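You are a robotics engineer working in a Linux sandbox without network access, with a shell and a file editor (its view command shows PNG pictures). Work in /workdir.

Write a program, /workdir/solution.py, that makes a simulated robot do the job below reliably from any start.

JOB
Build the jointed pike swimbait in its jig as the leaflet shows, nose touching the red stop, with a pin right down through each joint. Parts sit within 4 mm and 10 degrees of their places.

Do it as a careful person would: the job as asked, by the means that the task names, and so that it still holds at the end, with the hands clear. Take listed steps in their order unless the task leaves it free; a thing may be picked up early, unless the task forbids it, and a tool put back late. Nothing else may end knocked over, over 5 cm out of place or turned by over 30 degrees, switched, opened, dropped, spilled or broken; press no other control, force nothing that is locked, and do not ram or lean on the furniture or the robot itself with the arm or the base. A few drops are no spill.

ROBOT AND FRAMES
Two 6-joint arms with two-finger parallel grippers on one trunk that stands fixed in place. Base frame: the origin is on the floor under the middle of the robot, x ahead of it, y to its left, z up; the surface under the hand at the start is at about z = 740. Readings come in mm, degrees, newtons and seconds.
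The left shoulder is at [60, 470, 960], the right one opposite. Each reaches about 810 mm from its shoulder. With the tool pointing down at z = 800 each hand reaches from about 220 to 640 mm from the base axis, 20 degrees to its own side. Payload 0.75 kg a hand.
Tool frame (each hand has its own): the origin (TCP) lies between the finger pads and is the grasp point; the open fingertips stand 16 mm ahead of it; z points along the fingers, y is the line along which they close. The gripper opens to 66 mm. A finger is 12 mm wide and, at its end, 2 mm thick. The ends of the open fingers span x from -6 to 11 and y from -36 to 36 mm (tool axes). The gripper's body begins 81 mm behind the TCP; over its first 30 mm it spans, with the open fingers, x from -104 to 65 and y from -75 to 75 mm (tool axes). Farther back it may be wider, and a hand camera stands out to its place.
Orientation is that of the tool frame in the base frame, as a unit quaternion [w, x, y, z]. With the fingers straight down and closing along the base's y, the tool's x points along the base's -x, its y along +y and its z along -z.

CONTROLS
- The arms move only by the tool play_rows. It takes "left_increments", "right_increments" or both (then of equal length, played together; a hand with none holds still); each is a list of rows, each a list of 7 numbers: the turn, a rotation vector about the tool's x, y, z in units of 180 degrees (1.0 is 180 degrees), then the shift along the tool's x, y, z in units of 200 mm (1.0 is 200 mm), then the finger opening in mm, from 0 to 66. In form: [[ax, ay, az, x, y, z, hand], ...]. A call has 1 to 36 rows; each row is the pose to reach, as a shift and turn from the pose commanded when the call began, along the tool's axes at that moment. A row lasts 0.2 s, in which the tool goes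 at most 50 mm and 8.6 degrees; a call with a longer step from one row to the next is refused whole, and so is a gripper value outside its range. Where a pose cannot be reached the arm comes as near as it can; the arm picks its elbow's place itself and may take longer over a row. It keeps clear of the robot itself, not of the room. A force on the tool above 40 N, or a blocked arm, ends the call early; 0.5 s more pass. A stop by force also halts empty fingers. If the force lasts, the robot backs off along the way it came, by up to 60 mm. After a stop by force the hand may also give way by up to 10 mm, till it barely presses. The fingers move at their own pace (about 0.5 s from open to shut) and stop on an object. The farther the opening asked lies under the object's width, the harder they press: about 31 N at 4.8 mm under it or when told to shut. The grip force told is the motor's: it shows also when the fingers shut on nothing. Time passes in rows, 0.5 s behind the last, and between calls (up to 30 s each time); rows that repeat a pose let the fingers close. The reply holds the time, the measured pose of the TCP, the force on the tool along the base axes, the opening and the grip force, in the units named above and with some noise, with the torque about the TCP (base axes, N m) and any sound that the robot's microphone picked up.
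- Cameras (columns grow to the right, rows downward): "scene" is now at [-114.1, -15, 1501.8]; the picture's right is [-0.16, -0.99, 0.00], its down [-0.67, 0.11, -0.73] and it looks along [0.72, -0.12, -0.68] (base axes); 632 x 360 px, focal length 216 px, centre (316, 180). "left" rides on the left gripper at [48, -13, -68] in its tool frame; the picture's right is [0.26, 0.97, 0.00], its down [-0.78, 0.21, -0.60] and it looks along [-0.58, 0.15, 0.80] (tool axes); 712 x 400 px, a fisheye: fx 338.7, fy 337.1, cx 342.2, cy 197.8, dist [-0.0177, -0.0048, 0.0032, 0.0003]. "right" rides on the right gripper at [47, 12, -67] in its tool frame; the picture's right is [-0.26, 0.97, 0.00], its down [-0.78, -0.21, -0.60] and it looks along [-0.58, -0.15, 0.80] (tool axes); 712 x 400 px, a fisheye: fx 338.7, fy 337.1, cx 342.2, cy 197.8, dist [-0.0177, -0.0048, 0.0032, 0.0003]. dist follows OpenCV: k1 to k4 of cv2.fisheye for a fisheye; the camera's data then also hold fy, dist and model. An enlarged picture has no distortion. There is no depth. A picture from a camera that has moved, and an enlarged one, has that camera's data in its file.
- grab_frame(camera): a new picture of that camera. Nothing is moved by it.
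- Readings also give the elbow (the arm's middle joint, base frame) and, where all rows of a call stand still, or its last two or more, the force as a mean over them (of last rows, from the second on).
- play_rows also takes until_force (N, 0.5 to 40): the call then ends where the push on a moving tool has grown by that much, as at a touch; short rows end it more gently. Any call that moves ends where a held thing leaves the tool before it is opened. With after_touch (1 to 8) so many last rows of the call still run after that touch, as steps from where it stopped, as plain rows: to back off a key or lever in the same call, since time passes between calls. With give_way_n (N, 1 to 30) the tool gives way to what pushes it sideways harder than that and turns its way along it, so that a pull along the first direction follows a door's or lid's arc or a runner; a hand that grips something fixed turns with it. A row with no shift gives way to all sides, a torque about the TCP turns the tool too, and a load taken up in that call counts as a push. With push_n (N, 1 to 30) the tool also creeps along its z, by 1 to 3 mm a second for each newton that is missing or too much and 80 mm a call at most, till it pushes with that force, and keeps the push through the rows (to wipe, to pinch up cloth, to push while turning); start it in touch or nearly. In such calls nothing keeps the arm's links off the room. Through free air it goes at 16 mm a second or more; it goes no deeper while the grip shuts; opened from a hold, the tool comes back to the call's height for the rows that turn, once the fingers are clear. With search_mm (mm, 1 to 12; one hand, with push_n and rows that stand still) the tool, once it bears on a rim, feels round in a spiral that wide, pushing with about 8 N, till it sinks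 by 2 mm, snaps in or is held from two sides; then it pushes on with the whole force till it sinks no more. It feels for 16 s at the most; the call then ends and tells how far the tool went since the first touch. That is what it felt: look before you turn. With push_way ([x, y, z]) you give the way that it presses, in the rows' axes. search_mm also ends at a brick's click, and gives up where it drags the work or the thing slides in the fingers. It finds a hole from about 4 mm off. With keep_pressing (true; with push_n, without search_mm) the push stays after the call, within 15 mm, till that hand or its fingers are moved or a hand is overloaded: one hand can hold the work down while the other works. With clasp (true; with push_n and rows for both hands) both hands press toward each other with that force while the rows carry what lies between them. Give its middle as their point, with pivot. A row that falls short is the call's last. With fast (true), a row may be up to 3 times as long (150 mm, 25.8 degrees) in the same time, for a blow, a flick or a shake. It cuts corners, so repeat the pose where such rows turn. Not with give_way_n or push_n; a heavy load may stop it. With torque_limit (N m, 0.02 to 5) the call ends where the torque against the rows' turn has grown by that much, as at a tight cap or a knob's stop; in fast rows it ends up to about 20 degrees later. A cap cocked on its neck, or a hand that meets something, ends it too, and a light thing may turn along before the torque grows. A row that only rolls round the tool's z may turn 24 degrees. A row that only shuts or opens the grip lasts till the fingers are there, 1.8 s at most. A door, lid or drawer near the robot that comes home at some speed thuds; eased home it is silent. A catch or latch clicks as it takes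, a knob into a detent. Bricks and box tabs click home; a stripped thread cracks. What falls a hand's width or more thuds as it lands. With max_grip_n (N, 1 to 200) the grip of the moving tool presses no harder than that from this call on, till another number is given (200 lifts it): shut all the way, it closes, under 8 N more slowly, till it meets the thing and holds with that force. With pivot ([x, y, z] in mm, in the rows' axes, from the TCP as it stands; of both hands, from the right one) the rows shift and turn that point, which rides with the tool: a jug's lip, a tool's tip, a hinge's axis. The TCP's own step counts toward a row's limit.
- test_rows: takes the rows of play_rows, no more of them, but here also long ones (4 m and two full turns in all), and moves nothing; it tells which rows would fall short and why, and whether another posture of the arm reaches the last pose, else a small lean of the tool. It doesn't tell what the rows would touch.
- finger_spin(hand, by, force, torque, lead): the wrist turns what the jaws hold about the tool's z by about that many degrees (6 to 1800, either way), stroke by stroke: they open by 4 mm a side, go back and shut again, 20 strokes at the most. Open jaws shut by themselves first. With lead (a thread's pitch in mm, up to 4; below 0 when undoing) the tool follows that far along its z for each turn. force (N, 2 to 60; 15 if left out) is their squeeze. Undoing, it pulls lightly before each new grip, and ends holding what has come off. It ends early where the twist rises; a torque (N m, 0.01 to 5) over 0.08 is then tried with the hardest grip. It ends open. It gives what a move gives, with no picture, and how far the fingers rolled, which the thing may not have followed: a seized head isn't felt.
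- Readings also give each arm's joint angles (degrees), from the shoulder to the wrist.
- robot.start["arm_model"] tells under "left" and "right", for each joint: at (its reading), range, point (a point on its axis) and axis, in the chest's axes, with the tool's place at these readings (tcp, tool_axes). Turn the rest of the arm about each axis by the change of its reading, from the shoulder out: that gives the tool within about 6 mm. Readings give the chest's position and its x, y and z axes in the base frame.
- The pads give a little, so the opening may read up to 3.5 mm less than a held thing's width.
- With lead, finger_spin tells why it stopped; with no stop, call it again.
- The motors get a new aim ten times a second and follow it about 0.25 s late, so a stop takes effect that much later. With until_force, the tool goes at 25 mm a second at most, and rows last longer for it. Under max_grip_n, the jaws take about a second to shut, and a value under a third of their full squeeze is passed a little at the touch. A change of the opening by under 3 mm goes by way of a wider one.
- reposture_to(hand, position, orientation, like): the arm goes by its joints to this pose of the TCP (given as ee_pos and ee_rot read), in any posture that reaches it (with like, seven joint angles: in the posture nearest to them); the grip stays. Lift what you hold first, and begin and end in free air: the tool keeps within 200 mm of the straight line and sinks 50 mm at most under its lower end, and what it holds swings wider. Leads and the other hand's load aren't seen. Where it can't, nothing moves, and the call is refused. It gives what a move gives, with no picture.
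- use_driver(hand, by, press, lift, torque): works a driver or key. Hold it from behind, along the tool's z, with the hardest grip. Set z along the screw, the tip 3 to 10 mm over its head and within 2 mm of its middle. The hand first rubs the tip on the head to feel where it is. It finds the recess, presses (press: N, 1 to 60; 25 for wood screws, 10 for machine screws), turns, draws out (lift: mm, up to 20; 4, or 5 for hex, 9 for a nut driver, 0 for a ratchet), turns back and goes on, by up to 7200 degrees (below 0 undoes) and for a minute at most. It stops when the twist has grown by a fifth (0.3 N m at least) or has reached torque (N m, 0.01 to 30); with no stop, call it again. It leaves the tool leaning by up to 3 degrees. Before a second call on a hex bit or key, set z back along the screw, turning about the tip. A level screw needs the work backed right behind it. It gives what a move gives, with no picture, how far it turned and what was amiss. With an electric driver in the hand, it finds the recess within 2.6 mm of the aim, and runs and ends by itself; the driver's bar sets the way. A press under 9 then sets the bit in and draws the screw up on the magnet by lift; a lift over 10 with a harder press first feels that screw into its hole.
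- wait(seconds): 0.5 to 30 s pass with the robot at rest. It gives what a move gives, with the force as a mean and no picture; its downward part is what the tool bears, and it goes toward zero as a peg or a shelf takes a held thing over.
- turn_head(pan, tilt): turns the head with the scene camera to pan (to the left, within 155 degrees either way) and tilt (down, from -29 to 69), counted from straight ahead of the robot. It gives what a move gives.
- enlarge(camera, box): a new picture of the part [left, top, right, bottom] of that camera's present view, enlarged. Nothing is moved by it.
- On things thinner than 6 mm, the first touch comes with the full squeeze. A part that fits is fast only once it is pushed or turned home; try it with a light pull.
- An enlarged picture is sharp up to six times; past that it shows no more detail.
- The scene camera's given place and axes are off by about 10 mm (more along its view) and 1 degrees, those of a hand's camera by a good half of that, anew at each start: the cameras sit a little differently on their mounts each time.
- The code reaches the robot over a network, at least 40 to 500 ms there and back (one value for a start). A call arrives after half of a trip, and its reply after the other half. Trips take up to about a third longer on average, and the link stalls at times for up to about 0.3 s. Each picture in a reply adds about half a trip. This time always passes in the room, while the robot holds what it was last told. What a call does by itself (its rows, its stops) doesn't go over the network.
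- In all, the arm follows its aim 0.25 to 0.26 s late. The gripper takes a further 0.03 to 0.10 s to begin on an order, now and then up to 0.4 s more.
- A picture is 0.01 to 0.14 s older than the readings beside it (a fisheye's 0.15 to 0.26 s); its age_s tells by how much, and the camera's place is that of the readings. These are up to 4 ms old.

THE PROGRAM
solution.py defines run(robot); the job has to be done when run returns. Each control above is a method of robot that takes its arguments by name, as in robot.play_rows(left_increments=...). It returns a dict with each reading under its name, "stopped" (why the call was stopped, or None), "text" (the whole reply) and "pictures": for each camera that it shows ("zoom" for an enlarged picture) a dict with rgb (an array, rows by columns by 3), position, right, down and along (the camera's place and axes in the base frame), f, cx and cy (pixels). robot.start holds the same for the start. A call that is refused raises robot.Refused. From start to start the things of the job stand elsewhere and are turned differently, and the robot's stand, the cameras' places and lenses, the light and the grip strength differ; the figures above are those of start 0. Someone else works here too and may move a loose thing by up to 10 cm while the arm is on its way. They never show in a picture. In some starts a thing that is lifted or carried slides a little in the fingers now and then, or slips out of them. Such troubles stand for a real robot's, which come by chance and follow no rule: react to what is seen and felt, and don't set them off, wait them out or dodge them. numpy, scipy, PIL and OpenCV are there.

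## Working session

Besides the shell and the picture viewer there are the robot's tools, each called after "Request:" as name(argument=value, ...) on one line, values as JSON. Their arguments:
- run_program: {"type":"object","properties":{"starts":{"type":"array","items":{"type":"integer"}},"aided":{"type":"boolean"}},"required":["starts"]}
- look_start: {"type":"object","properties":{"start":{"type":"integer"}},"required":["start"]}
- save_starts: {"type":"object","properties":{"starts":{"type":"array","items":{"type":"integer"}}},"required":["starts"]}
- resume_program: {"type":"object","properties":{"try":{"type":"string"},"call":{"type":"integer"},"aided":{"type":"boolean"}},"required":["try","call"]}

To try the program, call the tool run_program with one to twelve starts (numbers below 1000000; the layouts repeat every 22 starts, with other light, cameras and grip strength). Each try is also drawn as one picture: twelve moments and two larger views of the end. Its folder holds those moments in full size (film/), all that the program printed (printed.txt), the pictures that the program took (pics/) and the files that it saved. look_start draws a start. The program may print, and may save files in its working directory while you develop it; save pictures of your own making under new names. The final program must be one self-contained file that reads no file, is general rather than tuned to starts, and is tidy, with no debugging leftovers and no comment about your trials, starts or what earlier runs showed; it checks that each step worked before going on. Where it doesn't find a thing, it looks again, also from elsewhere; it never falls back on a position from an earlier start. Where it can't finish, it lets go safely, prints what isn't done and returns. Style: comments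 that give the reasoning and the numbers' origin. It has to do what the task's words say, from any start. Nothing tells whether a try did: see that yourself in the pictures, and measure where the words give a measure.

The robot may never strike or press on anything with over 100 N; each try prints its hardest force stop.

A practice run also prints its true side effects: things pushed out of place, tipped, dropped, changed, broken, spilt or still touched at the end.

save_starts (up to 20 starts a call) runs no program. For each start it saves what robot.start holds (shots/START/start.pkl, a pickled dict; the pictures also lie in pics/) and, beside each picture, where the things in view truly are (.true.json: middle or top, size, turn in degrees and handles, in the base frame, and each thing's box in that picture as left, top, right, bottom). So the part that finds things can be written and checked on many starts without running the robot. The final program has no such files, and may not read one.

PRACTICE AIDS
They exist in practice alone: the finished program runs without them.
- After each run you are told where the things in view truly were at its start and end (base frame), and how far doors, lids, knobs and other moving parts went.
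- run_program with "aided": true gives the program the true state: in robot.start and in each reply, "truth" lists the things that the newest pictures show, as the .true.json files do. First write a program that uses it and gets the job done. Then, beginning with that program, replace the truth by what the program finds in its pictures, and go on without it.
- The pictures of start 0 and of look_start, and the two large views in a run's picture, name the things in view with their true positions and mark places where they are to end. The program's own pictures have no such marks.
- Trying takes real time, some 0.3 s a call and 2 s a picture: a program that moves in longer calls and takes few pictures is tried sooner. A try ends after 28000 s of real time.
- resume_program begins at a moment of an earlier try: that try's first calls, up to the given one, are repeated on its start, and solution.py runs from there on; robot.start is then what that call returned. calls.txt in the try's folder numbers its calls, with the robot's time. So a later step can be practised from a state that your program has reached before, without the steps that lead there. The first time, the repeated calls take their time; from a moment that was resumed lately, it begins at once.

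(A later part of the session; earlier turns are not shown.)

```bash
cd /workdir && cat src/h_hands.py
```

```text
# ---------------------------------------------------------------------------------------------
# Looking, travelling, taking and leaving.
# ---------------------------------------------------------------------------------------------

SPINS = pose(axes=turn(Z, np.arange(0, 360, 10)))  # a pin may be turned any way about its shaft
ASKEW = list(itertools.product((0, -8, 8, -16, 16, -24, 24), (0, -12, 12, -24, 24)))
LIGHT_GRIP = 4  # N; a part held so slips in the fingers before the board slides on the table


def kind_of(name):
    return name.rstrip(' 123')


class Hands:
    """Both arms and the cameras at work in the room."""

    def __init__(self, robot):
        self.link = Link(robot)
        self.arms = [Arm(self.link, side) for side in ('left', 'right')]
        self.room = self.scene_lens = None
        self.scene_fix = np.eye(4)  # takes the scene camera's given pose to the one that suits the bench
        self.built = []  # the names of the parts that are in their places

    @property
    def anchors(self):
        return [self.room.bench, *(self.room.parts[name] for name in self.built)]

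    # ----- travelling

    def travel(self, arm, goal):
        """Takes a hand through free air to a pose. If need be the other makes way, and this one goes round."""
        for aside in (None, self.room.other_than(arm), arm):
            if aside:
                self.park(aside)
            angles = self.room.route(arm, goal)
            if angles is not None:
                arm.sweep(angles)
                return self.check_hold(arm)
        raise Trouble(f'no free way for the {arm.side} arm')

    @staticmethod
    def parking(arm):
        """Beside the table's work area and out of the scene camera's view of it."""
        return pose([330, 540 * arm.outward, 1000], DOWN)

    def is_parked(self, arm):
        return norm(place_of(arm.reading) - place_of(self.parking(arm))) < 80

    def park(self, arm):
        if not self.is_parked(arm):
            angles = self.room.route(arm, self.parking(arm)) if self.room else None
            if angles is None:
                if place_of(arm.tool)[2] < 900:  # above that there is nothing on the table
                    arm.glide(shifted(arm.tool, 70 * Z), step=12)
                start, end = arm.joints(arm.reading), arm.joints(self.parking(arm))
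                angles = start + np.linspace(0, 1, 13)[1:, None] * (end - start)
            arm.sweep(angles)

    def make_room(self, arm, tools):
        """Parks the other hand if it is near any of the poses that this one is going to."""
        if self.room.gaps_to_other(arm, np.array(tools)).min() < 30:
            self.park(self.room.other_than(arm))

    # ----- the scene camera

    def scene_view(self, point, width):
        lens = self.scene_lens
        middle, half = lens.pixels(carry(inverse(self.scene_fix), point)), width / 2 / lens.pixel_mm(point)
        half = np.array([half, half * lens.size[1] / lens.size[0]])
        middle = np.clip(middle, half, lens.size - half)
        view = View(self.link.picture('scene', [int(n) for n in (*(middle - half), *(middle + half))]))
        view.pose = self.scene_fix @ view.pose
        return view

    def find_room(self):
        """Finds the bench, looking straight ahead first, and notes the parts that stand in its holders."""
        for pan, tilt in ((5, 50), (-15, 45), (25, 45), (5, 60)):
            self.link.call('turn_head', pan=pan, tilt=tilt)
            self.scene_lens = View(self.link.picture('scene'))
            mats = patches(colour_mask(self.scene_lens, 'mat'), 300)
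            for middle in (self.scene_lens.on_level(mat.mean(0), BOARD_Z) for mat in mats):
                if not 250 < middle[0] < 900:
                    continue
                view = self.scene_view(middle, 1100)
                given = view.pose
                bench = find_bench(view)
                if bench:
                    self.scene_fix, self.room = view.pose @ inverse(given), Room(bench, self.arms)
                    for name, place in HOLDERS.items():
                        self.room.parts[name] = Thing(SHAPES[kind_of(name)], bench.pose @ pose(place), slack([1, 1, 0.7], 4))
                    return view
        raise Trouble('the board with the jig is nowhere to be seen')

    def overview(self):
        """The whole table with the hands out of the way. The scene camera is set right against the bench anew."""
        for arm in self.arms:
            self.park(arm)
        view = self.scene_view(carry(self.room.bench.pose, [127, 20, 0]), 1100)
        given = inverse(self.scene_fix) @ view.pose
        fit([view], [self.room.bench], beliefs(view), 12, self.room.things)
        self.scene_fix = view.pose @ inverse(given)
        return view

    def free_colour(self, view, kind):
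        """The pixels of a kind's colour that no known part explains."""
        colour = colour_mask(view, kind)
        for part in self.room.parts.values():
            colour &= cv2.dilate(np.uint8(view.cover(part)), np.ones((5, 5))) == 0
        return colour

    def spots(self, view, kind):
        """The middles of free patches that have a kind's colour and size, and aren't on the leaflet."""
        least, most = (200, np.inf) if kind in SEGMENTS else (10, 150) if kind == 'pin' else (50, 2500)  # square mm
        spots = []
        for patch in patches(self.free_colour(view, kind), 12):
            spot = view.on_level(patch.mean(0), BOARD_Z + (15 if kind in SEGMENTS else 3))
            x, y, _ = carry(inverse(self.room.bench.pose), spot)
            if least < len(patch) * view.pixel_mm(spot) ** 2 < most and -260 < y < (190 if -190 < x < 430 else 300):
                spots.append(spot)
        return spots

    def identify(self, views, spot, names):
        """Which of some parts lies at a spot of the first view: the score, the name and the thing."""
        ground, colour = Ground(self.room.things), self.free_colour(views[0], kind_of(names[0]))
        found = {name: recognise(views, ground, spot, colour, kind_of(name)) for name in names}
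        name = max(found, key=lambda name: found[name][0])
        return found[name][0], name, found[name][1]

    def survey(self, overview):
        """Finds the loose segments in enlarged pictures of the overview's green patches."""
        wanted, spots = list(SEGMENTS), self.spots(overview, 'head')
        while spots and wanted:
            view = self.scene_view(spots[0], 470)
            in_sight = [spot for spot in self.spots(view, 'head') if view.shows(spot, 60)]
            spots = [spot for spot in spots[1:] if not view.shows(spot, 70)]
            for _ in range(len(wanted) + len(in_sight)):
                if not in_sight or not wanted:
                    break
                score, name, part = self.identify([view], in_sight.pop(0), wanted)
                if score > 0.55:
                    self.room.parts[name] = part
                    wanted.remove(name)
                    # Two segments that touch make one patch: what is left of it is the other one.
                    in_sight = [spot for spot in self.spots(view, 'head') if view.shows(spot, 60)]

    # ----- looking for what has moved or fallen

    def search(self):
        """Ever closer pictures of the board and the table round it: the scene camera's, then the hands'."""
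        def tiles(xs, ys):
            return carry(self.room.bench.pose, sorted(([x, y, -15] for x in xs for y in ys), key=lambda at: abs(at[0] - 150) + abs(at[1])))

        yield self.overview()
        for spot in tiles((-170, 130, 430), (-130, 90)):
            for arm in self.arms:
                self.park(arm)
            yield self.scene_view(spot, 440)
        for spot in tiles(range(-190, 500, 130), (-130, -20, 100)):
            with contextlib.suppress(Trouble):
                yield self.look_down(spot)

    def look_down(self, spot, across=None):
        """A steep view of a spot, from the nearer hand if it can."""
        nearer, farther = sorted(self.arms, key=lambda arm: norm(arm.shoulder - spot))
        self.park(farther)
        try:
            return self.go_see(nearer, spot + np.outer([0, 30], Z), across, slant=35)
        except Trouble:
            self.park(nearer)
            return self.go_see(farther, spot + np.outer([0, 30], Z), across, slant=35)

    def examine(self, spot, names):
        """Looks at a spot from two sides, and notes which of some parts lies there, and how."""
        kind, views, found = kind_of(names[0]), [], []
        for _ in range(2):
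            views.append(self.look_down(spot, views[0].pose[:3, 2] if views else None))
        for view, other in (views, views[::-1]):
            for seen in self.spots(view, kind):
                if norm(view.pixels(seen) - view.pixels(spot)) * view.pixel_mm(spot) < 35:
                    found.append(self.identify([view, other], view.on_level(view.pixels(seen), spot[2]), names))
        score, name, part = max(found, key=lambda best: best[0], default=(0, None, None))
        if score > 0.5:
            part.doubt = part.doubt + slack(1, 2)
            self.room.parts[name] = part

    def seek(self, name):
        """Looks for a pin or fin in its holder; True if it stands there."""
        part = Thing(SHAPES[kind_of(name)], self.room.bench.pose @ pose(HOLDERS[name]), slack([1, 1, 0.7], 4))
        view = self.scene_view(part.centre, 440)
        self.align(view, 8)
        if self.track([view], part, 3) > 0.5:
            self.room.parts[name] = part
        return name in self.room.parts

    def find(self, name):
        """Looks for a part that is not where it was believed to be. A segment that has fallen may have
        knocked others away, so every green patch that no part explains is examined."""
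        room, kind = self.room, kind_of(name)
        names = [name] if name in HOLDERS else [other for other in SEGMENTS if other not in self.built]
        for view in self.search():
            if name in HOLDERS and view.pixel_mm(room.bench.centre) > 1.2 and self.seek(name):
                return
            passed = []
            while name not in room.parts or name in SEGMENTS:
                spots = [spot for spot in self.spots(view, kind) if all(norm(spot - old) > 10 for old in passed)]
                if not spots:
                    break
                passed.append(spots[0])
                score, _, part = self.identify([view], spots[0], [name])
                if score > 0.35 or name in SEGMENTS:
                    room.unknown = [Thing(plain_box(-40, 40, -40, 40, -40, 35), pose(spot)) for spot in [part.centre, *spots[1:]]]
                    with contextlib.suppress(Trouble):
                        self.examine(part.centre if name in SEGMENTS else carry(part.pose, [0, 0, 0]), names)
                    room.unknown = []
            if name in room.parts:
                return
        raise Trouble(f'the {name} is nowhere to be seen')

    # ----- the hands' cameras

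    def align(self, view, reach, rolls=(0,), scales=(1,)):
        """Moves a view till the bench and what is built lie right in it; tells how well they do."""
        believed, anchors, things = beliefs(view), self.anchors, self.room.things
        view.pose = inverse(slide(view, anchors, reach, things, rolls, scales)[0]) @ view.pose
        if reach > 20:
            view.pose = inverse(slide(view, anchors, 12, things, (-2, 0, 2), (0.97, 1, 1.03))[0]) @ view.pose
        fit([view], anchors, believed, min(reach, 7), things)
        return match([view], anchors, things)

    def look(self, arm, point=None, width=None):
        """A picture from a hand, set right against the bench. The arm learns from it where it is."""
        view = arm.look(point, width)
        believed = view.pose, view.doubt
        # How far off the things ahead may show, from the doubt in the camera's place and aim.
        blur = np.sqrt(np.trace(view.doubt[:3, :3])) + 150 * np.sqrt(np.trace(view.doubt[3:, 3:]))
        for reach in (min(4 + 2 * blur, 60), 60):
            wide = reach > 20
            if self.align(view, reach, *([(-8, -4, 0, 4, 8), (0.92, 1, 1.08)] if wide else [])) > 0.4:
                arm.learn(view)
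                break
            view.pose, view.doubt = believed
        other = self.room.other_than(arm)
        view.riders += [(finger.shape, inverse(view.pose) @ finger.pose) for finger in other.fingers(other.tool)]
        return view

    def go_see(self, arm, points, across=None, skip=0, slant=55):
        """Brings a hand to where its camera shows some points, passing over the best few places if told."""
        arm.opening = 0 if arm.held else OPEN
        for tool in itertools.islice(self.room.viewpoints(arm, points, across, slant), skip, skip + 8):
            angles = self.room.route(arm, tool)
            if angles is not None:
                arm.sweep(angles)
                return self.look(arm)
        raise Trouble(f'the {arm.side} hand finds no place to look from')

    def prepare(self, arm):
        """Finds the camera's mount, and the arm's errors from two views of the jig."""
        jig = carry(self.room.bench.pose, [[60 if arm.side == 'left' else 240, y, 0] for y in (-20, 20)])
        arm.opening, sight, mounted = OPEN, None, False
        for looks in range(1, 6):
            self.travel(arm, next(tool for tool in self.room.viewpoints(arm, jig + 50 * Z, sight)))
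            mounted = mounted or arm.find_mount(arm.look())
            sight = self.look(arm).pose[:3, 2]
            if mounted and looks >= 2 and arm.is_placed():
                return
        raise Trouble(f"the {arm.side} hand's camera can't make out the jig")

    def track(self, views, part, reach):
        """Fits a part that should be within reach mm of its believed pose; tells how well it shows."""
        believed, things = beliefs(part), self.room.things
        part.pose = slide(views[0], [part], reach, things)[0] @ part.pose
        fit(views, [part], believed, 3, things)
        return match(views, [part], things)

    def measure_grip(self, arm, views):
        """The pads fix the held part across them; along them it may have shifted and swung."""
        part, things, pads, axes = arm.held, self.room.things, carry(arm.tool, PADS), axes_of(arm.tool)
        believed, fits = part.pose, []

        def settle_from(start):
            part.pose = start
            fit(views, [part], {part: (start, slack([1.5, 0.8, 1.5], [3, 6, 3], axes, part.centre - pads))}, 2.5, things)
            fits.append((np.mean([match([view], [part], things) for view in views]), part.pose))

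        settle_from(believed)
        if fits[0][0] < 0.72:
            # Most often nothing has changed, so another pose has to match clearly better.
            fits[0], part.pose = (fits[0][0] + 0.04, fits[0][1]), believed
            for start in search_plane(views, part, things, pads, axes)[:3]:
                settle_from(start)
        score, part.pose = max(fits, key=lambda found: found[0])
        if score < 0.4:
            arm.follow()
            raise Trouble(f"the part in the {arm.side} hand can't be made out")
        arm.regard(arm.tool)
        return score

    def holds_as_planned(self, arm, views):
        """Measures the grip. False if the part has swung so far that its way has to be planned anew."""
        planned = arm.grip
        self.measure_grip(arm, views)
        return angle_between(planned, arm.grip) < 10

    # ----- taking and leaving

    def holder_of(self, name):
        return next((arm for arm in self.arms if arm.held and arm.held is self.room.parts.get(name)), None)

    def check_hold(self, arm):
        if arm.held and arm.width < 0.4 * arm.grasp.width:
            name = next(name for name, part in self.room.parts.items() if part is arm.held)
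            arm.held = None
            del self.room.parts[name]
            raise Trouble(f'the {name} has slipped out of the {arm.side} hand')

    def aim(self, name, arm, grasp, tool):
        """Looks at a part that is about to be taken, and moves the tool's planned pose along with it.
        Gives None if the part has to be planned for anew."""
        part, reach = self.room.parts[name], 12 if name in SEGMENTS else 5
        before, giver = part.pose, self.holder_of(name)
        view = self.look(arm) if name in SEGMENTS else self.look(arm, part.centre, 100)
        if not view.shows(carry(part.pose, grasp.point), 30):
            return tool  # to a camera under the hand, the part shows only from nearer by
        if giver:
            self.measure_grip(giver, [view, self.look(giver, part.centre, 100)])
        else:
            loose = slack([reach / 4, reach / 4, reach / 12], [1, 1, reach / 4])
            part.doubt = part.doubt + (slack(0.7, 1) if self.is_holstered(name) else loose)
            if self.track([view], part, reach) < 0.45:
                part.pose = before
                if name not in self.built:
                    del self.room.parts[name]
                    return None
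        moved = carry(part.pose, grasp.point) - carry(before, grasp.point)
        # A part that stands in its holder is at the edge of the reach, so the tool keeps its angle.
        goal = shifted(tool, moved) if self.is_holstered(name) else part.pose @ inverse(before) @ tool
        return goal if norm(moved) < 8 and angle_between(goal, tool) < 12 else None

    def is_holstered(self, name):
        """Whether a part stands in one of the holders."""
        part = self.room.parts[name]
        places = [place for holder, place in HOLDERS.items() if kind_of(holder) == kind_of(name)]
        return any(norm(carry(self.room.bench.pose, place) - place_of(part.pose)) < 8 for place in places) and part.pose[2, 2] > 0.9

    def take(self, name, arm, grasp, tool, way=Z, force=200):
        """Comes in to a grasp from some way off, looking twice, and grips. False if the part had moved."""
        part = self.room.parts[name]
        arm.opening = OPEN
        self.travel(arm, shifted(tool, 55 * way))
        tool = self.aim(name, arm, grasp, tool)
        if tool is not None:
            arm.opening = wide_enough(grasp.width)
            arm.settle(shifted(tool, 28 * way), within=2.5, height=6)
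            tool = self.aim(name, arm, grasp, tool)
        if tool is None:
            return False
        for _ in range(3):
            arm.settle(shifted(tool, 8 * way), within=1.6, height=3.5)
            # Stepping down by the readings doesn't overshoot, and it stops on the part's holder.
            arm.sink(tool, step=4) if way is Z else arm.settle(tool, within=1.2, height=1.2)
            if norm(arm.miss(tool, PADS)) < 2.5:
                break
        arm.set_fingers(0, force)
        if not max(grasp.width - 4, 0.4 * grasp.width) < arm.width < grasp.width + 3:
            width = arm.width
            self.let_go(arm, grasp.width, way)
            raise Trouble(f'the fingers shut to {width:.1f} mm instead of on the {name}')
        # The pads have centred the part and turned it square to them.
        grip = inverse(arm.tool) @ part.pose
        if kind_of(name) == 'pin':
            swing = np.cross(grip[:3, 2], unit(grip[:3, 2] * [1, 0, 1]))
        else:
            swing = np.cross(axes_of(grip) @ grasp.pose[:3, 1], Y)
        point = carry(grip, grasp.point)
        grip = shifted(turned_about(grip, spin(swing), point), -point * Y)
        arm.held, arm.grasp = part, grasp._replace(pose=inverse(grip))
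        arm.follow()
        return True

    def let_go(self, arm, width, way=Z):
        """Opens the fingers a little, where they are, and draws them clear."""
        arm.relax()
        arm.held = None
        arm.set_fingers(wide_enough(width))
        arm.glide(shifted(arm.tool, 55 * way), step=12)

    def lower(self, arm, place):
        """Lets the held part down on its place. The grip eases, so that the part can lie flat."""
        point = carry(arm.grip, arm.held.pivot)
        arm.settle(shifted(place, 12 * Z) @ arm.grasp.pose, point, 1.5, 4)
        arm.sink(shifted(place, -2.5 * Z) @ arm.grasp.pose, point, step=5)
        arm.set_fingers(0, LIGHT_GRIP)

    def station_of(self, name):
        """How a part can be taken where it is."""
        part = self.room.parts[name]
        if kind_of(name) == 'pin':
            return Station(part.pose @ SPINS)
        if name == 'tail fin':
            return Station(part.pose, lever=3)
        if name == 'dorsal fin':
            # Its holder is at the edge of the reach. The slot lets it lean by about 10 degrees, and more as it rises.
            leans = np.arange(-16, 17, 2)
            return Station(part.pose @ turned_about(np.eye(4), turn(X, leans), -10.6 * Z), (leans / 6) ** 2)
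        return Station(part.pose, askew=ASKEW)

    def plan(self, name, goal, arm=None):
        """The next move of a part toward its goal: the pick-up or, for a hand that holds it, the next stop."""
        part, kind = self.room.parts[name], kind_of(name)
        grasps = GRASPS[kind] + ([arm.grasp] if arm else [])
        start = self.station_of(name)
        for detours in (False, True):
            others = meetings(self.room) if kind == 'tail fin' else relays(self.room, part, STANDING) if detours and kind in SEGMENTS else []
            ways = Ways(self.room, part, grasps, goal, others)
            cost, *move = ways.next_stop(arm) if arm else ways.pick_up(start)
            if cost < (np.inf if detours else 25):  # a relay alone costs 20
                return move
        raise Trouble(f'no hand can bring the {name} to its place')

    def pick_up(self, name, goal):
        if name not in self.room.parts:
            self.find(name)
        try:
            arm, grasp, tool = self.plan(name, goal)
        except Trouble:
            del self.room.parts[name]  # its pose may have been misjudged
            raise
        self.make_room(arm, [tool, shifted(tool, 60 * Z)])
        holstered = self.is_holstered(name)
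        if self.take(name, arm, grasp, tool):
            if holstered and not arm.draw_out(arm.held.pose[:3, 2], 18 if kind_of(name) == 'pin' else 11):
                self.let_go(arm, grasp.width)
                del self.room.parts[name]
                raise Trouble(f'the {name} sticks in its holder')
            arm.glide(shifted(arm.tool, (42 if holstered else 60) * Z), step=10)
            self.check_hold(arm)

    def hand_over(self, name, giver, grasp):
        taker, part = self.room.other_than(giver), giver.held
        tool = part.pose @ grasp.pose
        if self.take(name, taker, grasp, tool, -tool[:3, 2]):
            self.let_go(giver, giver.grasp.width, -giver.tool[:3, 2])

    def put_down(self, arm):
        """Lays a part that can't be used on the table, before the board."""
        spot = max(([350, y, TABLE_Z + 30] for y in arm.outward * np.arange(60, 420, 40)),
                   key=lambda spot: self.room.gaps(np.array([spot]), 20, [arm.held]))
        tool = pose(np.array(spot) + 70 * Z, DOWN)
        self.travel(arm, tool)
        for _ in range(2):
            arm.sink(shifted(tool, -90 * Z), step=5)
        self.let_go(arm, arm.width)

    def fetch(self, name, goal):
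        """Brings a part over a station, by way of relays and the other hand if need be. Gives the hand."""
        for _ in range(12):
            arm = self.holder_of(name)
            if arm is None:
                self.pick_up(name, goal)
                continue
            station, tool, grasp = self.plan(name, goal, arm)
            self.make_room(arm, [tool, shifted(tool, station.rise * Z)])
            self.travel(arm, shifted(tool, station.rise * Z))
            view = self.look(arm)
            # A hand's own camera sees small parts end on; they are measured later, with both cameras.
            if name in SEGMENTS and not self.holds_as_planned(arm, [view]):
                continue
            if station is goal:
                return arm
            if station.rise == 0:
                self.hand_over(name, arm, grasp)
            else:
                part = arm.held
                self.lower(arm, station.poses[0])
                self.let_go(arm, arm.grasp.width)
                part.pose, part.doubt = station.poses[0], slack([3, 3, 1], 4)
        raise Trouble(f'the {name} keeps getting away')
```

```bash
cd /workdir && cat src/i_job.py
```

```text
# ---------------------------------------------------------------------------------------------
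# The job, in the leaflet's order.
# ---------------------------------------------------------------------------------------------

STEPS = ('head', 'chest', 'pin 1', 'belly', 'pin 2', 'tail', 'pin 3', 'tail fin', 'dorsal fin')

# For each part that goes into a hole: its leading point, how far that goes down from the mouth, the
# height over the mouth at which it clears the segment's back, and the height over its seat at which it
# is let go. Pins and the dorsal fin drop the rest of the way; the tail fin hangs out and has to be pushed.
Entry = collections.namedtuple('Entry', 'tip depth hover last')
ENTRIES = {'pin': Entry([0, 0, -PIN_LENGTH], PIN_LENGTH - PIN_HEAD, 8, 13),
           'tail fin': Entry([0, 0, -10.3], 23.3, 5, -2),
           'dorsal fin': Entry([0, 0, -15], 13.5, 5.5, 1.5)}
# Where the parts lie along the channel when the joints' play of up to 3 mm is pushed shut.
CLOSED_UP = {'head': 0.0, 'chest': 61.9, 'belly': 112.3, 'tail': 157.8, 'tail fin': 157.8 + BEAD_SLOT_X}


class Job(Hands):
    def __init__(self, robot):
        super().__init__(robot)
        self.troubles = (Trouble, robot.Refused)
        self.is_ready = self.is_over = False
        self.faults, self.corrections = ['the fish has not been inspected'], 0

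    def host_of(self, name):
        """The segment that a pin or fin goes into."""
        return SEGMENTS[int(name[-1]) - 1] if kind_of(name) == 'pin' else 'tail'

    def place_for(self, name):
        """Where a part belongs, going by where the parts before it have come to lie."""
        bench, parts = self.room.bench.pose, self.room.parts
        if name == 'head':
            return bench
        if name in SEGMENTS:
            ahead = SEGMENTS[SEGMENTS.index(name) - 1]
            x, y, _ = carry(inverse(bench) @ parts[ahead].pose, [HOLE_X[ahead], 0, 20])
            # The eye's play lets each joint come a little back toward the channel's middle.
            return bench @ pose([x - EYE_X, y - np.clip(y, -0.5, 0.5), 0])
        host = self.host_of(name)
        spot = {'pin': [HOLE_X.get(host), 0, SEAT_Z + PIN_HEAD], 'tail fin': [BEAD_SLOT_X, 0, 22.3],
                'dorsal fin': [DORSAL_SLOT_X, 0, 41.5]}[kind_of(name)]
        return parts[host].pose @ pose(spot)

    # ----- measuring the fish

    def on_bench(self, name, point):
        return carry(inverse(self.room.bench.pose) @ self.room.parts[name].pose, point)

    def nose_gap(self):
        return self.on_bench('head', [0, 0, 13])[0]

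    def misfit(self, name):
        """How many mm a segment's eye lies off the hole ahead of it."""
        ahead = SEGMENTS[SEGMENTS.index(name) - 1]
        return norm((self.on_bench(name, [EYE_X, 0, 20]) - self.on_bench(ahead, [HOLE_X[ahead], 0, 20]))[:2])

    def stray(self, name):
        """How many mm a part's middle lies off its place in the straight fish: along, and sideways."""
        centre = SHAPES[name].centre
        return (self.on_bench(name, centre) - centre)[:2] - [CLOSED_UP[name], 0]

    @contextlib.contextmanager
    def moving_segments(self):
        """While the segments' believed poses change, pins and fins go with them."""
        parts = self.room.parts
        seats = {name: inverse(parts[self.host_of(name)].pose) @ parts[name].pose
                 for name in self.built if name not in SEGMENTS}
        yield [parts[name] for name in self.built if name in SEGMENTS]
        for name, seat in seats.items():
            parts[name].pose = parts[self.host_of(name)].pose @ seat

    def review(self, views, *others):
        """Fits the fish anew, since its loose segments get nudged."""
        if not self.built:
            return
        along, things, gap, fits = self.room.bench.pose[:3, 0], self.room.things, max(0, self.nose_gap()), []
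        with self.moving_segments() as segments:
            for segment in segments:
                segment.doubt = slack([1.5, 1.5, 0.2], [1.5, 0.3, 1.5], axes_of(segment.pose))
            believed = beliefs(*others, *segments, *views)
            # The rails keep the fish within 3 mm sideways, but it slides along the channel as far as the stop.
            for shift in sorted(np.r_[0, np.arange(0, gap + 26, 4) - gap], key=abs):
                for item, (frame, doubt) in believed.items():
                    item.pose, item.doubt = shifted(frame, shift * along * (item in segments)), doubt
                fit(views, [*others, *segments, self.room.bench], beliefs(*believed), 2.5, things)
                fits.append((match(views, segments, things) - 0.05 * bool(shift), beliefs(*believed)))
                if fits[-1][0] > 0.58:
                    break
            for item, (frame, doubt) in max(fits, key=lambda found: found[0])[1].items():
                item.pose, item.doubt = frame, doubt

    def proud(self, name, views):
        """How many mm a pin or fin stands above its seat; None if it isn't in its hole at all."""
        part, place, things, fits = self.room.parts[name], self.place_for(name), self.room.things, []
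        for height in np.arange(0, ENTRIES[kind_of(name)].depth - 2, 2.5):
            part.pose, part.doubt = place @ pose(height * Z), slack([0.4, 0.4, 1.5], 3)
            fit(views, [part], beliefs(part), 2, things)
            fits.append((match(views, [part], things), part.pose))
        score, part.pose = max(fits, key=lambda found: found[0])
        return (place_of(part.pose) - place_of(place))[2] if score > 0.45 else None

    def inspect(self):
        """Pictures of the fish from two sides, to which its segments are fitted."""
        bench, views = self.room.bench.pose, []
        for arm, across in zip(self.arms, (bench[:3, 0], bench[:3, 1])):
            self.go_see(arm, carry(bench, [[x, 0, 50] for x in (40, 120, 200)]), across)
            views += [self.look(arm, carry(bench, [x, 0, 28]), 150) for x in (55, 185)]
        self.review(views)
        return views

    def find(self, name):
        """What has fallen may have struck the fish, and knocked a segment that has no pin yet out of it."""
        if self.built:
            self.overview()
            view, parts = self.scene_view(carry(self.room.bench.pose, [110, 0, 20]), 440), self.room.parts
            self.review([view])
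            loose = list(itertools.takewhile(SEGMENTS.__contains__, self.built[::-1]))
            if any(view.match(parts[segment], self.room.things)[0] < 0.35 for segment in loose):
                for segment in loose:
                    self.built.remove(segment)
                    del parts[segment]
                raise Trouble(f'the {loose[-1]} has been knocked out of its place')
        super().find(name)

    # ----- the segments

    def add_segment(self, name):
        """Sets a segment down in the channel behind its place and slides it home."""
        # The tongue reaches 12 mm into the fork, and has to come down clear of it.
        run_up = pose([7 if name == 'head' else 20, 0, 0])
        arm = self.fetch(name, Station(self.place_for(name) @ run_up))
        arm.settle(shifted(self.place_for(name) @ run_up, 14 * Z) @ arm.grasp.pose, within=3, height=4)
        view = self.look(arm)
        if self.holds_as_planned(arm, [view]):
            self.review([view])
            self.lower(arm, self.place_for(name) @ run_up)
            self.built.append(name)
            self.slide_home(name, arm, self.place_for(name))

    def slide(self, name, arm, place):
        """Slides a lightly held part of the fish to a place, at the height that it has, and lets it go."""
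        part, along = arm.held, place[:3, 0]
        goal, point = place @ arm.grasp.pose, carry(arm.grip, part.pivot)
        goal = shifted(goal, (-arm.miss(goal, point)[2] - 0.5) * Z)
        for behind in np.arange(-arm.miss(goal, point) @ along - 6, 1, -6):
            arm.glide(shifted(goal, behind * along), step=2)
        for _ in range(4):
            short, aside, _ = arm.miss(goal, point) @ axes_of(place)
            if short > -1.2 and abs(aside) < 0.8:
                break
            arm.nudge(axes_of(place) @ [0.7 * min(short, 0), 0.7 * aside, 0], point)
        self.let_go(arm, arm.grasp.width)
        if name in SEGMENTS:
            part.pose, part.doubt = place, slack([3, 2, 0.3], [2, 0.5, 3], axes_of(place))
        else:
            part.pose, part = self.place_for(name), self.room.parts[self.host_of(name)]
            part.doubt = slack([1, 2, 0.3], [2, 0.5, 4], axes_of(place))
        view = self.look(arm)
        self.track([view], part, 10)
        self.review([view])

    def slide_home(self, name, arm, place):
        """Slides a segment along a line through its place, till the fish ahead of it is closed up to the stop."""
        bench = self.room.bench.pose
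        with self.moving_segments() as segments:
            for ahead, segment in zip(SEGMENTS[:SEGMENTS.index(name)], segments):
                segment.pose = shifted(segment.pose, -max(0, self.stray(ahead)[0]) * bench[:3, 0])
        # Pushed hard, a soft arm swerves; so it goes only just beyond the touch.
        self.slide(name, arm, shifted(place, (CLOSED_UP[name] - 0.7 - carry(inverse(bench), place_of(place))[0]) * bench[:3, 0]))

    def hand_at(self, name, grasps, station):
        """The hand that gets most easily at a part of the fish, its grasp and its tool's pose."""
        costs, tools = zip(*(station.rate(self.room, arm, self.room.parts[name], grasps) for arm in self.arms))
        hand, index = np.unravel_index(np.argmin(costs), np.shape(costs))
        if np.isinf(costs[hand][index]):
            raise Trouble(f'no hand can get at the {name} in the jig')
        self.make_room(self.arms[hand], [tools[hand][index], shifted(tools[hand][index], 60 * Z)])
        return self.arms[hand], grasps[index], tools[hand][index]

    def grab(self, name, force):
        """Takes a part of the fish where it lies. Gives the hand, or None if the part was not as believed."""
        station = Station(self.room.parts[name].pose, lever=np.inf if name in SEGMENTS else 15)
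        arm, grasp, tool = self.hand_at(name, GRASPS[name], station)
        return arm if self.take(name, arm, grasp, tool, force=force) else None

    def true_up(self, name, centred=False):
        """Takes a part lightly, and slides it to its place at the joint or in the channel's middle."""
        arm, bench = self.grab(name, LIGHT_GRIP), self.room.bench.pose
        if arm and name in SEGMENTS:
            self.slide_home(name, arm, bench if centred else self.place_for(name))
        elif arm:
            self.slide(name, arm, bench @ pose(self.on_bench(name, [0, 0, 0]) * [1, 0, 1]))

    # ----- the pins and fins

    def sight(self, name, arm, watcher):
        """Measures the held part against the segment that it goes into, with both hands' cameras.
        True if the watching hand shows both of them clearly."""
        part, (tip, depth, *_) = arm.held, ENTRIES[kind_of(name)]
        self.check_hold(arm)
        middle = (part.centre + carry(self.place_for(name), tip) + depth * Z) / 2
        views = [self.look(hand, middle, 100) for hand in (watcher, arm)]
        self.measure_grip(arm, views)
        part.doubt = slack(0.7, 3, lever=part.centre - carry(arm.tool, PADS))
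        self.review(views, part)
        arm.regard(views[1].pose @ inverse(arm.mount))
        arm.learn(views[1])
        host, things = self.room.parts[self.host_of(name)], self.room.things
        return match(views[:1], [part], things) > 0.45 and match(views[:1], [host], things) > 0.55

    def tool_for(self, name, arm, height):
        """The tool's pose that holds the part so many mm straight over its place."""
        place = self.place_for(name)
        if kind_of(name) == 'pin':
            swing = spin(np.cross(arm.held.pose[:3, 2], place[:3, 2]))
            place = pose(place_of(place), swing @ axes_of(arm.held.pose))
        return place @ pose(height * Z) @ arm.grasp.pose

    def tip_of(self, name):
        """Where the leading point of a pin or fin is, from the middle of its hole's mouth."""
        tip, depth, *_ = ENTRIES[kind_of(name)]
        return carry(self.room.parts[name].pose, tip) - carry(self.place_for(name) @ pose(depth * Z), tip)

    def add_insert(self, name):
        """Steers a pin or fin into its hole, while the other hand looks on along the closing axis."""
        kind = kind_of(name)
        tip, depth, hover, _ = ENTRIES[kind]
        place = shifted(self.place_for(name), (6 if kind == 'pin' else 2) * Z)
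        goal = Station(place @ SPINS if kind == 'pin' else place, sights=tip - np.outer([1, 6, 12], Z), lever=15)
        arm = self.fetch(name, goal)
        watcher, mouth, planned = self.room.other_than(arm), carry(self.place_for(name), tip) + depth * Z, arm.grip
        arm.land(self.tool_for(name, arm, depth + hover + 4), carry(arm.grip, tip), 0, tries=1)
        for skip in (0, 4, 15):
            self.go_see(watcher, mouth + np.outer([5, 25, 50], Z), np.cross(Z, arm.tool[:3, 1]), skip)
            if self.sight(name, arm, watcher):
                break
        else:
            raise Trouble(f"the {name} and its hole can't be made out")
        for _ in range(12):
            if angle_of(planned[:3, 2], arm.grip[:3, 2]) > 10:
                return arm.glide(shifted(arm.tool, 30 * Z))  # it has swung in the fingers: plan anew
            arm.land(self.tool_for(name, arm, depth + hover), carry(arm.grip, tip), 0.8)
            if self.sight(name, arm, watcher) and norm(self.tip_of(name)[:2]) < 1.0 and self.enter(name, arm, watcher):
                self.built.append(name)
                self.push_home(name, arm)
                return self.seat(name, watcher)
        raise Trouble(f"the {name} doesn't find its hole")

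    def enter(self, name, arm, watcher):
        """Lets the part down into the mouth of its hole; True if it is in."""
        tip, depth, *_ = ENTRIES[kind_of(name)]
        # Under load the hand gives way by up to 3 mm unread, so by the readings it takes more to be in.
        if arm.sink(self.tool_for(name, arm, depth - 7), carry(arm.grip, tip)):
            return True
        return self.sight(name, arm, watcher) and self.tip_of(name)[2] < -1.5 and norm(self.tip_of(name)[:2]) < 1.5

    def push_home(self, name, arm):
        arm.sink(self.tool_for(name, arm, ENTRIES[kind_of(name)].last), force=7, step=5)
        self.let_go(arm, arm.grasp.width)

    def seat(self, name, watcher):
        """Checks that a pin or fin is right down, and presses it home if it isn't."""
        for tries in range(4):
            if tries:
                self.go_see(watcher, place_of(self.place_for(name)) + np.outer([5, 25], Z), self.room.bench.pose[:3, 0])
            view = self.look(watcher, place_of(self.place_for(name)), 100)
            self.review([view])
            proud = self.proud(name, [view])
            if proud is None and tries:
                self.built.remove(name)
                del self.room.parts[name]
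                raise Trouble(f'the {name} is not in its hole')
            if proud is None:
                continue
            if proud < 2.5:
                return
            if kind_of(name) != 'pin':
                arm = self.grab(name, 200)
                if arm:
                    self.push_home(name, arm)
            elif proud > 17 or tries:  # a pin that stands this high rests on the tongue, beside the eye
                self.true_up(SEGMENTS[int(name[-1])])
            else:
                self.press(name)

    def press(self, name):
        """Presses a pin down with the tips of the shut fingers."""
        part = self.room.parts[name]
        arm, grasp, tool = self.hand_at(name, grasps_at([0, 0, 0], 18, Y, 0, range(-25, 30, 5)), Station(part.pose @ SPINS))
        arm.opening = 0
        self.travel(arm, shifted(tool, 45 * Z))
        self.look(arm)
        arm.land(shifted(tool, 3 * Z), PADS, 1.2)
        arm.sink(shifted(tool, place_of(self.place_for(name)) - place_of(part.pose) - 5 * Z), force=7, step=4)
        arm.glide(shifted(arm.tool, 55 * Z), step=12)

    # ----- the whole

    def begin(self):
        self.room = None
        for arm in self.arms:
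            self.park(arm)
        self.survey(self.find_room())
        for arm in reversed(self.arms):
            self.prepare(arm)
            if arm.side == 'right':
                self.park(arm)
        self.is_ready = True

    def step(self, name):
        if name in SEGMENTS:
            return self.add_segment(name)
        if kind_of(name) == 'pin' and not self.holder_of(name):
            # A pin's point finds the eye from 2.2 mm off.
            behind = SEGMENTS[int(name[-1])]
            for _ in range(3):
                if self.misfit(behind) > 1.7:
                    self.true_up(behind)
        self.add_insert(name)

    def finish(self):
        """Inspects the fish and sets one thing right; self.faults tells what the inspection showed."""
        views = self.inspect()
        heights = {name: self.proud(name, views) for name in STEPS if name not in SEGMENTS}
        standing = [name for name, height in heights.items() if height is None or height > 2.5]
        # The job allows 4 mm, and these measures are good to about 1 mm.
        astray = [name for name in CLOSED_UP if norm(self.stray(name)) > 2.6]
        self.faults = [f'the {name} is not right down' for name in standing]
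        self.faults += [f'the {name} lies {norm(self.stray(name)):.0f} mm off its place' for name in astray]
        self.faults += ['the nose is off the stop'] * int(self.nose_gap() > 0.8)
        self.corrections += 1
        if not self.faults or self.corrections > 8:
            self.is_over = True
        elif standing:
            self.seat(standing[0], self.arms[0])
        elif self.nose_gap() > 0.8 or self.stray('belly')[0] > 1.5:
            self.true_up('belly', centred=True)  # pushed from farther back, the tail swings out
        elif astray[0] in ('tail', 'tail fin'):
            # The tail is swung to the middle by its fin, where the hand's errors count least.
            sideways = abs(self.stray('tail fin')[1]) > max(1.5, self.stray('tail')[0])
            self.true_up('tail fin' if sideways else 'tail', centred=True)
        else:
            self.true_up(astray[0], centred=True)

    def recover(self):
        """After a trouble: notes what has slipped, lets go of the fish and draws both hands clear."""
        for arm in self.arms if self.room else ():
            with contextlib.suppress(*self.troubles):
                self.check_hold(arm)
            with contextlib.suppress(*self.troubles):
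                if arm.held in (*self.anchors, self.room.other_than(arm).held) if arm.held else arm.width < 10:
                    self.let_go(arm, arm.width)
                elif self.room.gaps(*arm.balls(arm.tool, arm.width), [arm.held]) < 25 or arm.held and arm.held.centre[2] < 880:
                    arm.glide(shifted(arm.tool, 50 * Z))

    def work(self):
        """Does the next thing that is to be done, till all is done or one thing has failed too often."""
        tries = collections.Counter()
        while not self.is_over:
            name = next((name for name in STEPS if name not in self.built), 'finish') if self.is_ready else 'begin'
            tries[name] += 1
            if tries[name] > (14 if name == 'finish' else 8):
                break
            try:
                self.begin() if name == 'begin' else self.finish() if name == 'finish' else self.step(name)
            except self.troubles as trouble:
                print(f'{name}: {trouble}')
                self.recover()
        for arm in self.arms:
            with contextlib.suppress(*self.troubles):
                if arm.held:
                    self.put_down(arm)
            with contextlib.suppress(*self.troubles):
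                self.park(arm)
        faults = [f'the {name} is not in' for name in STEPS if name not in self.built] or self.faults
        print('Not done: ' + '; '.join(faults) + '.' if faults else 'The swimbait is built.')


def run(robot):
    Job(robot).work()
```

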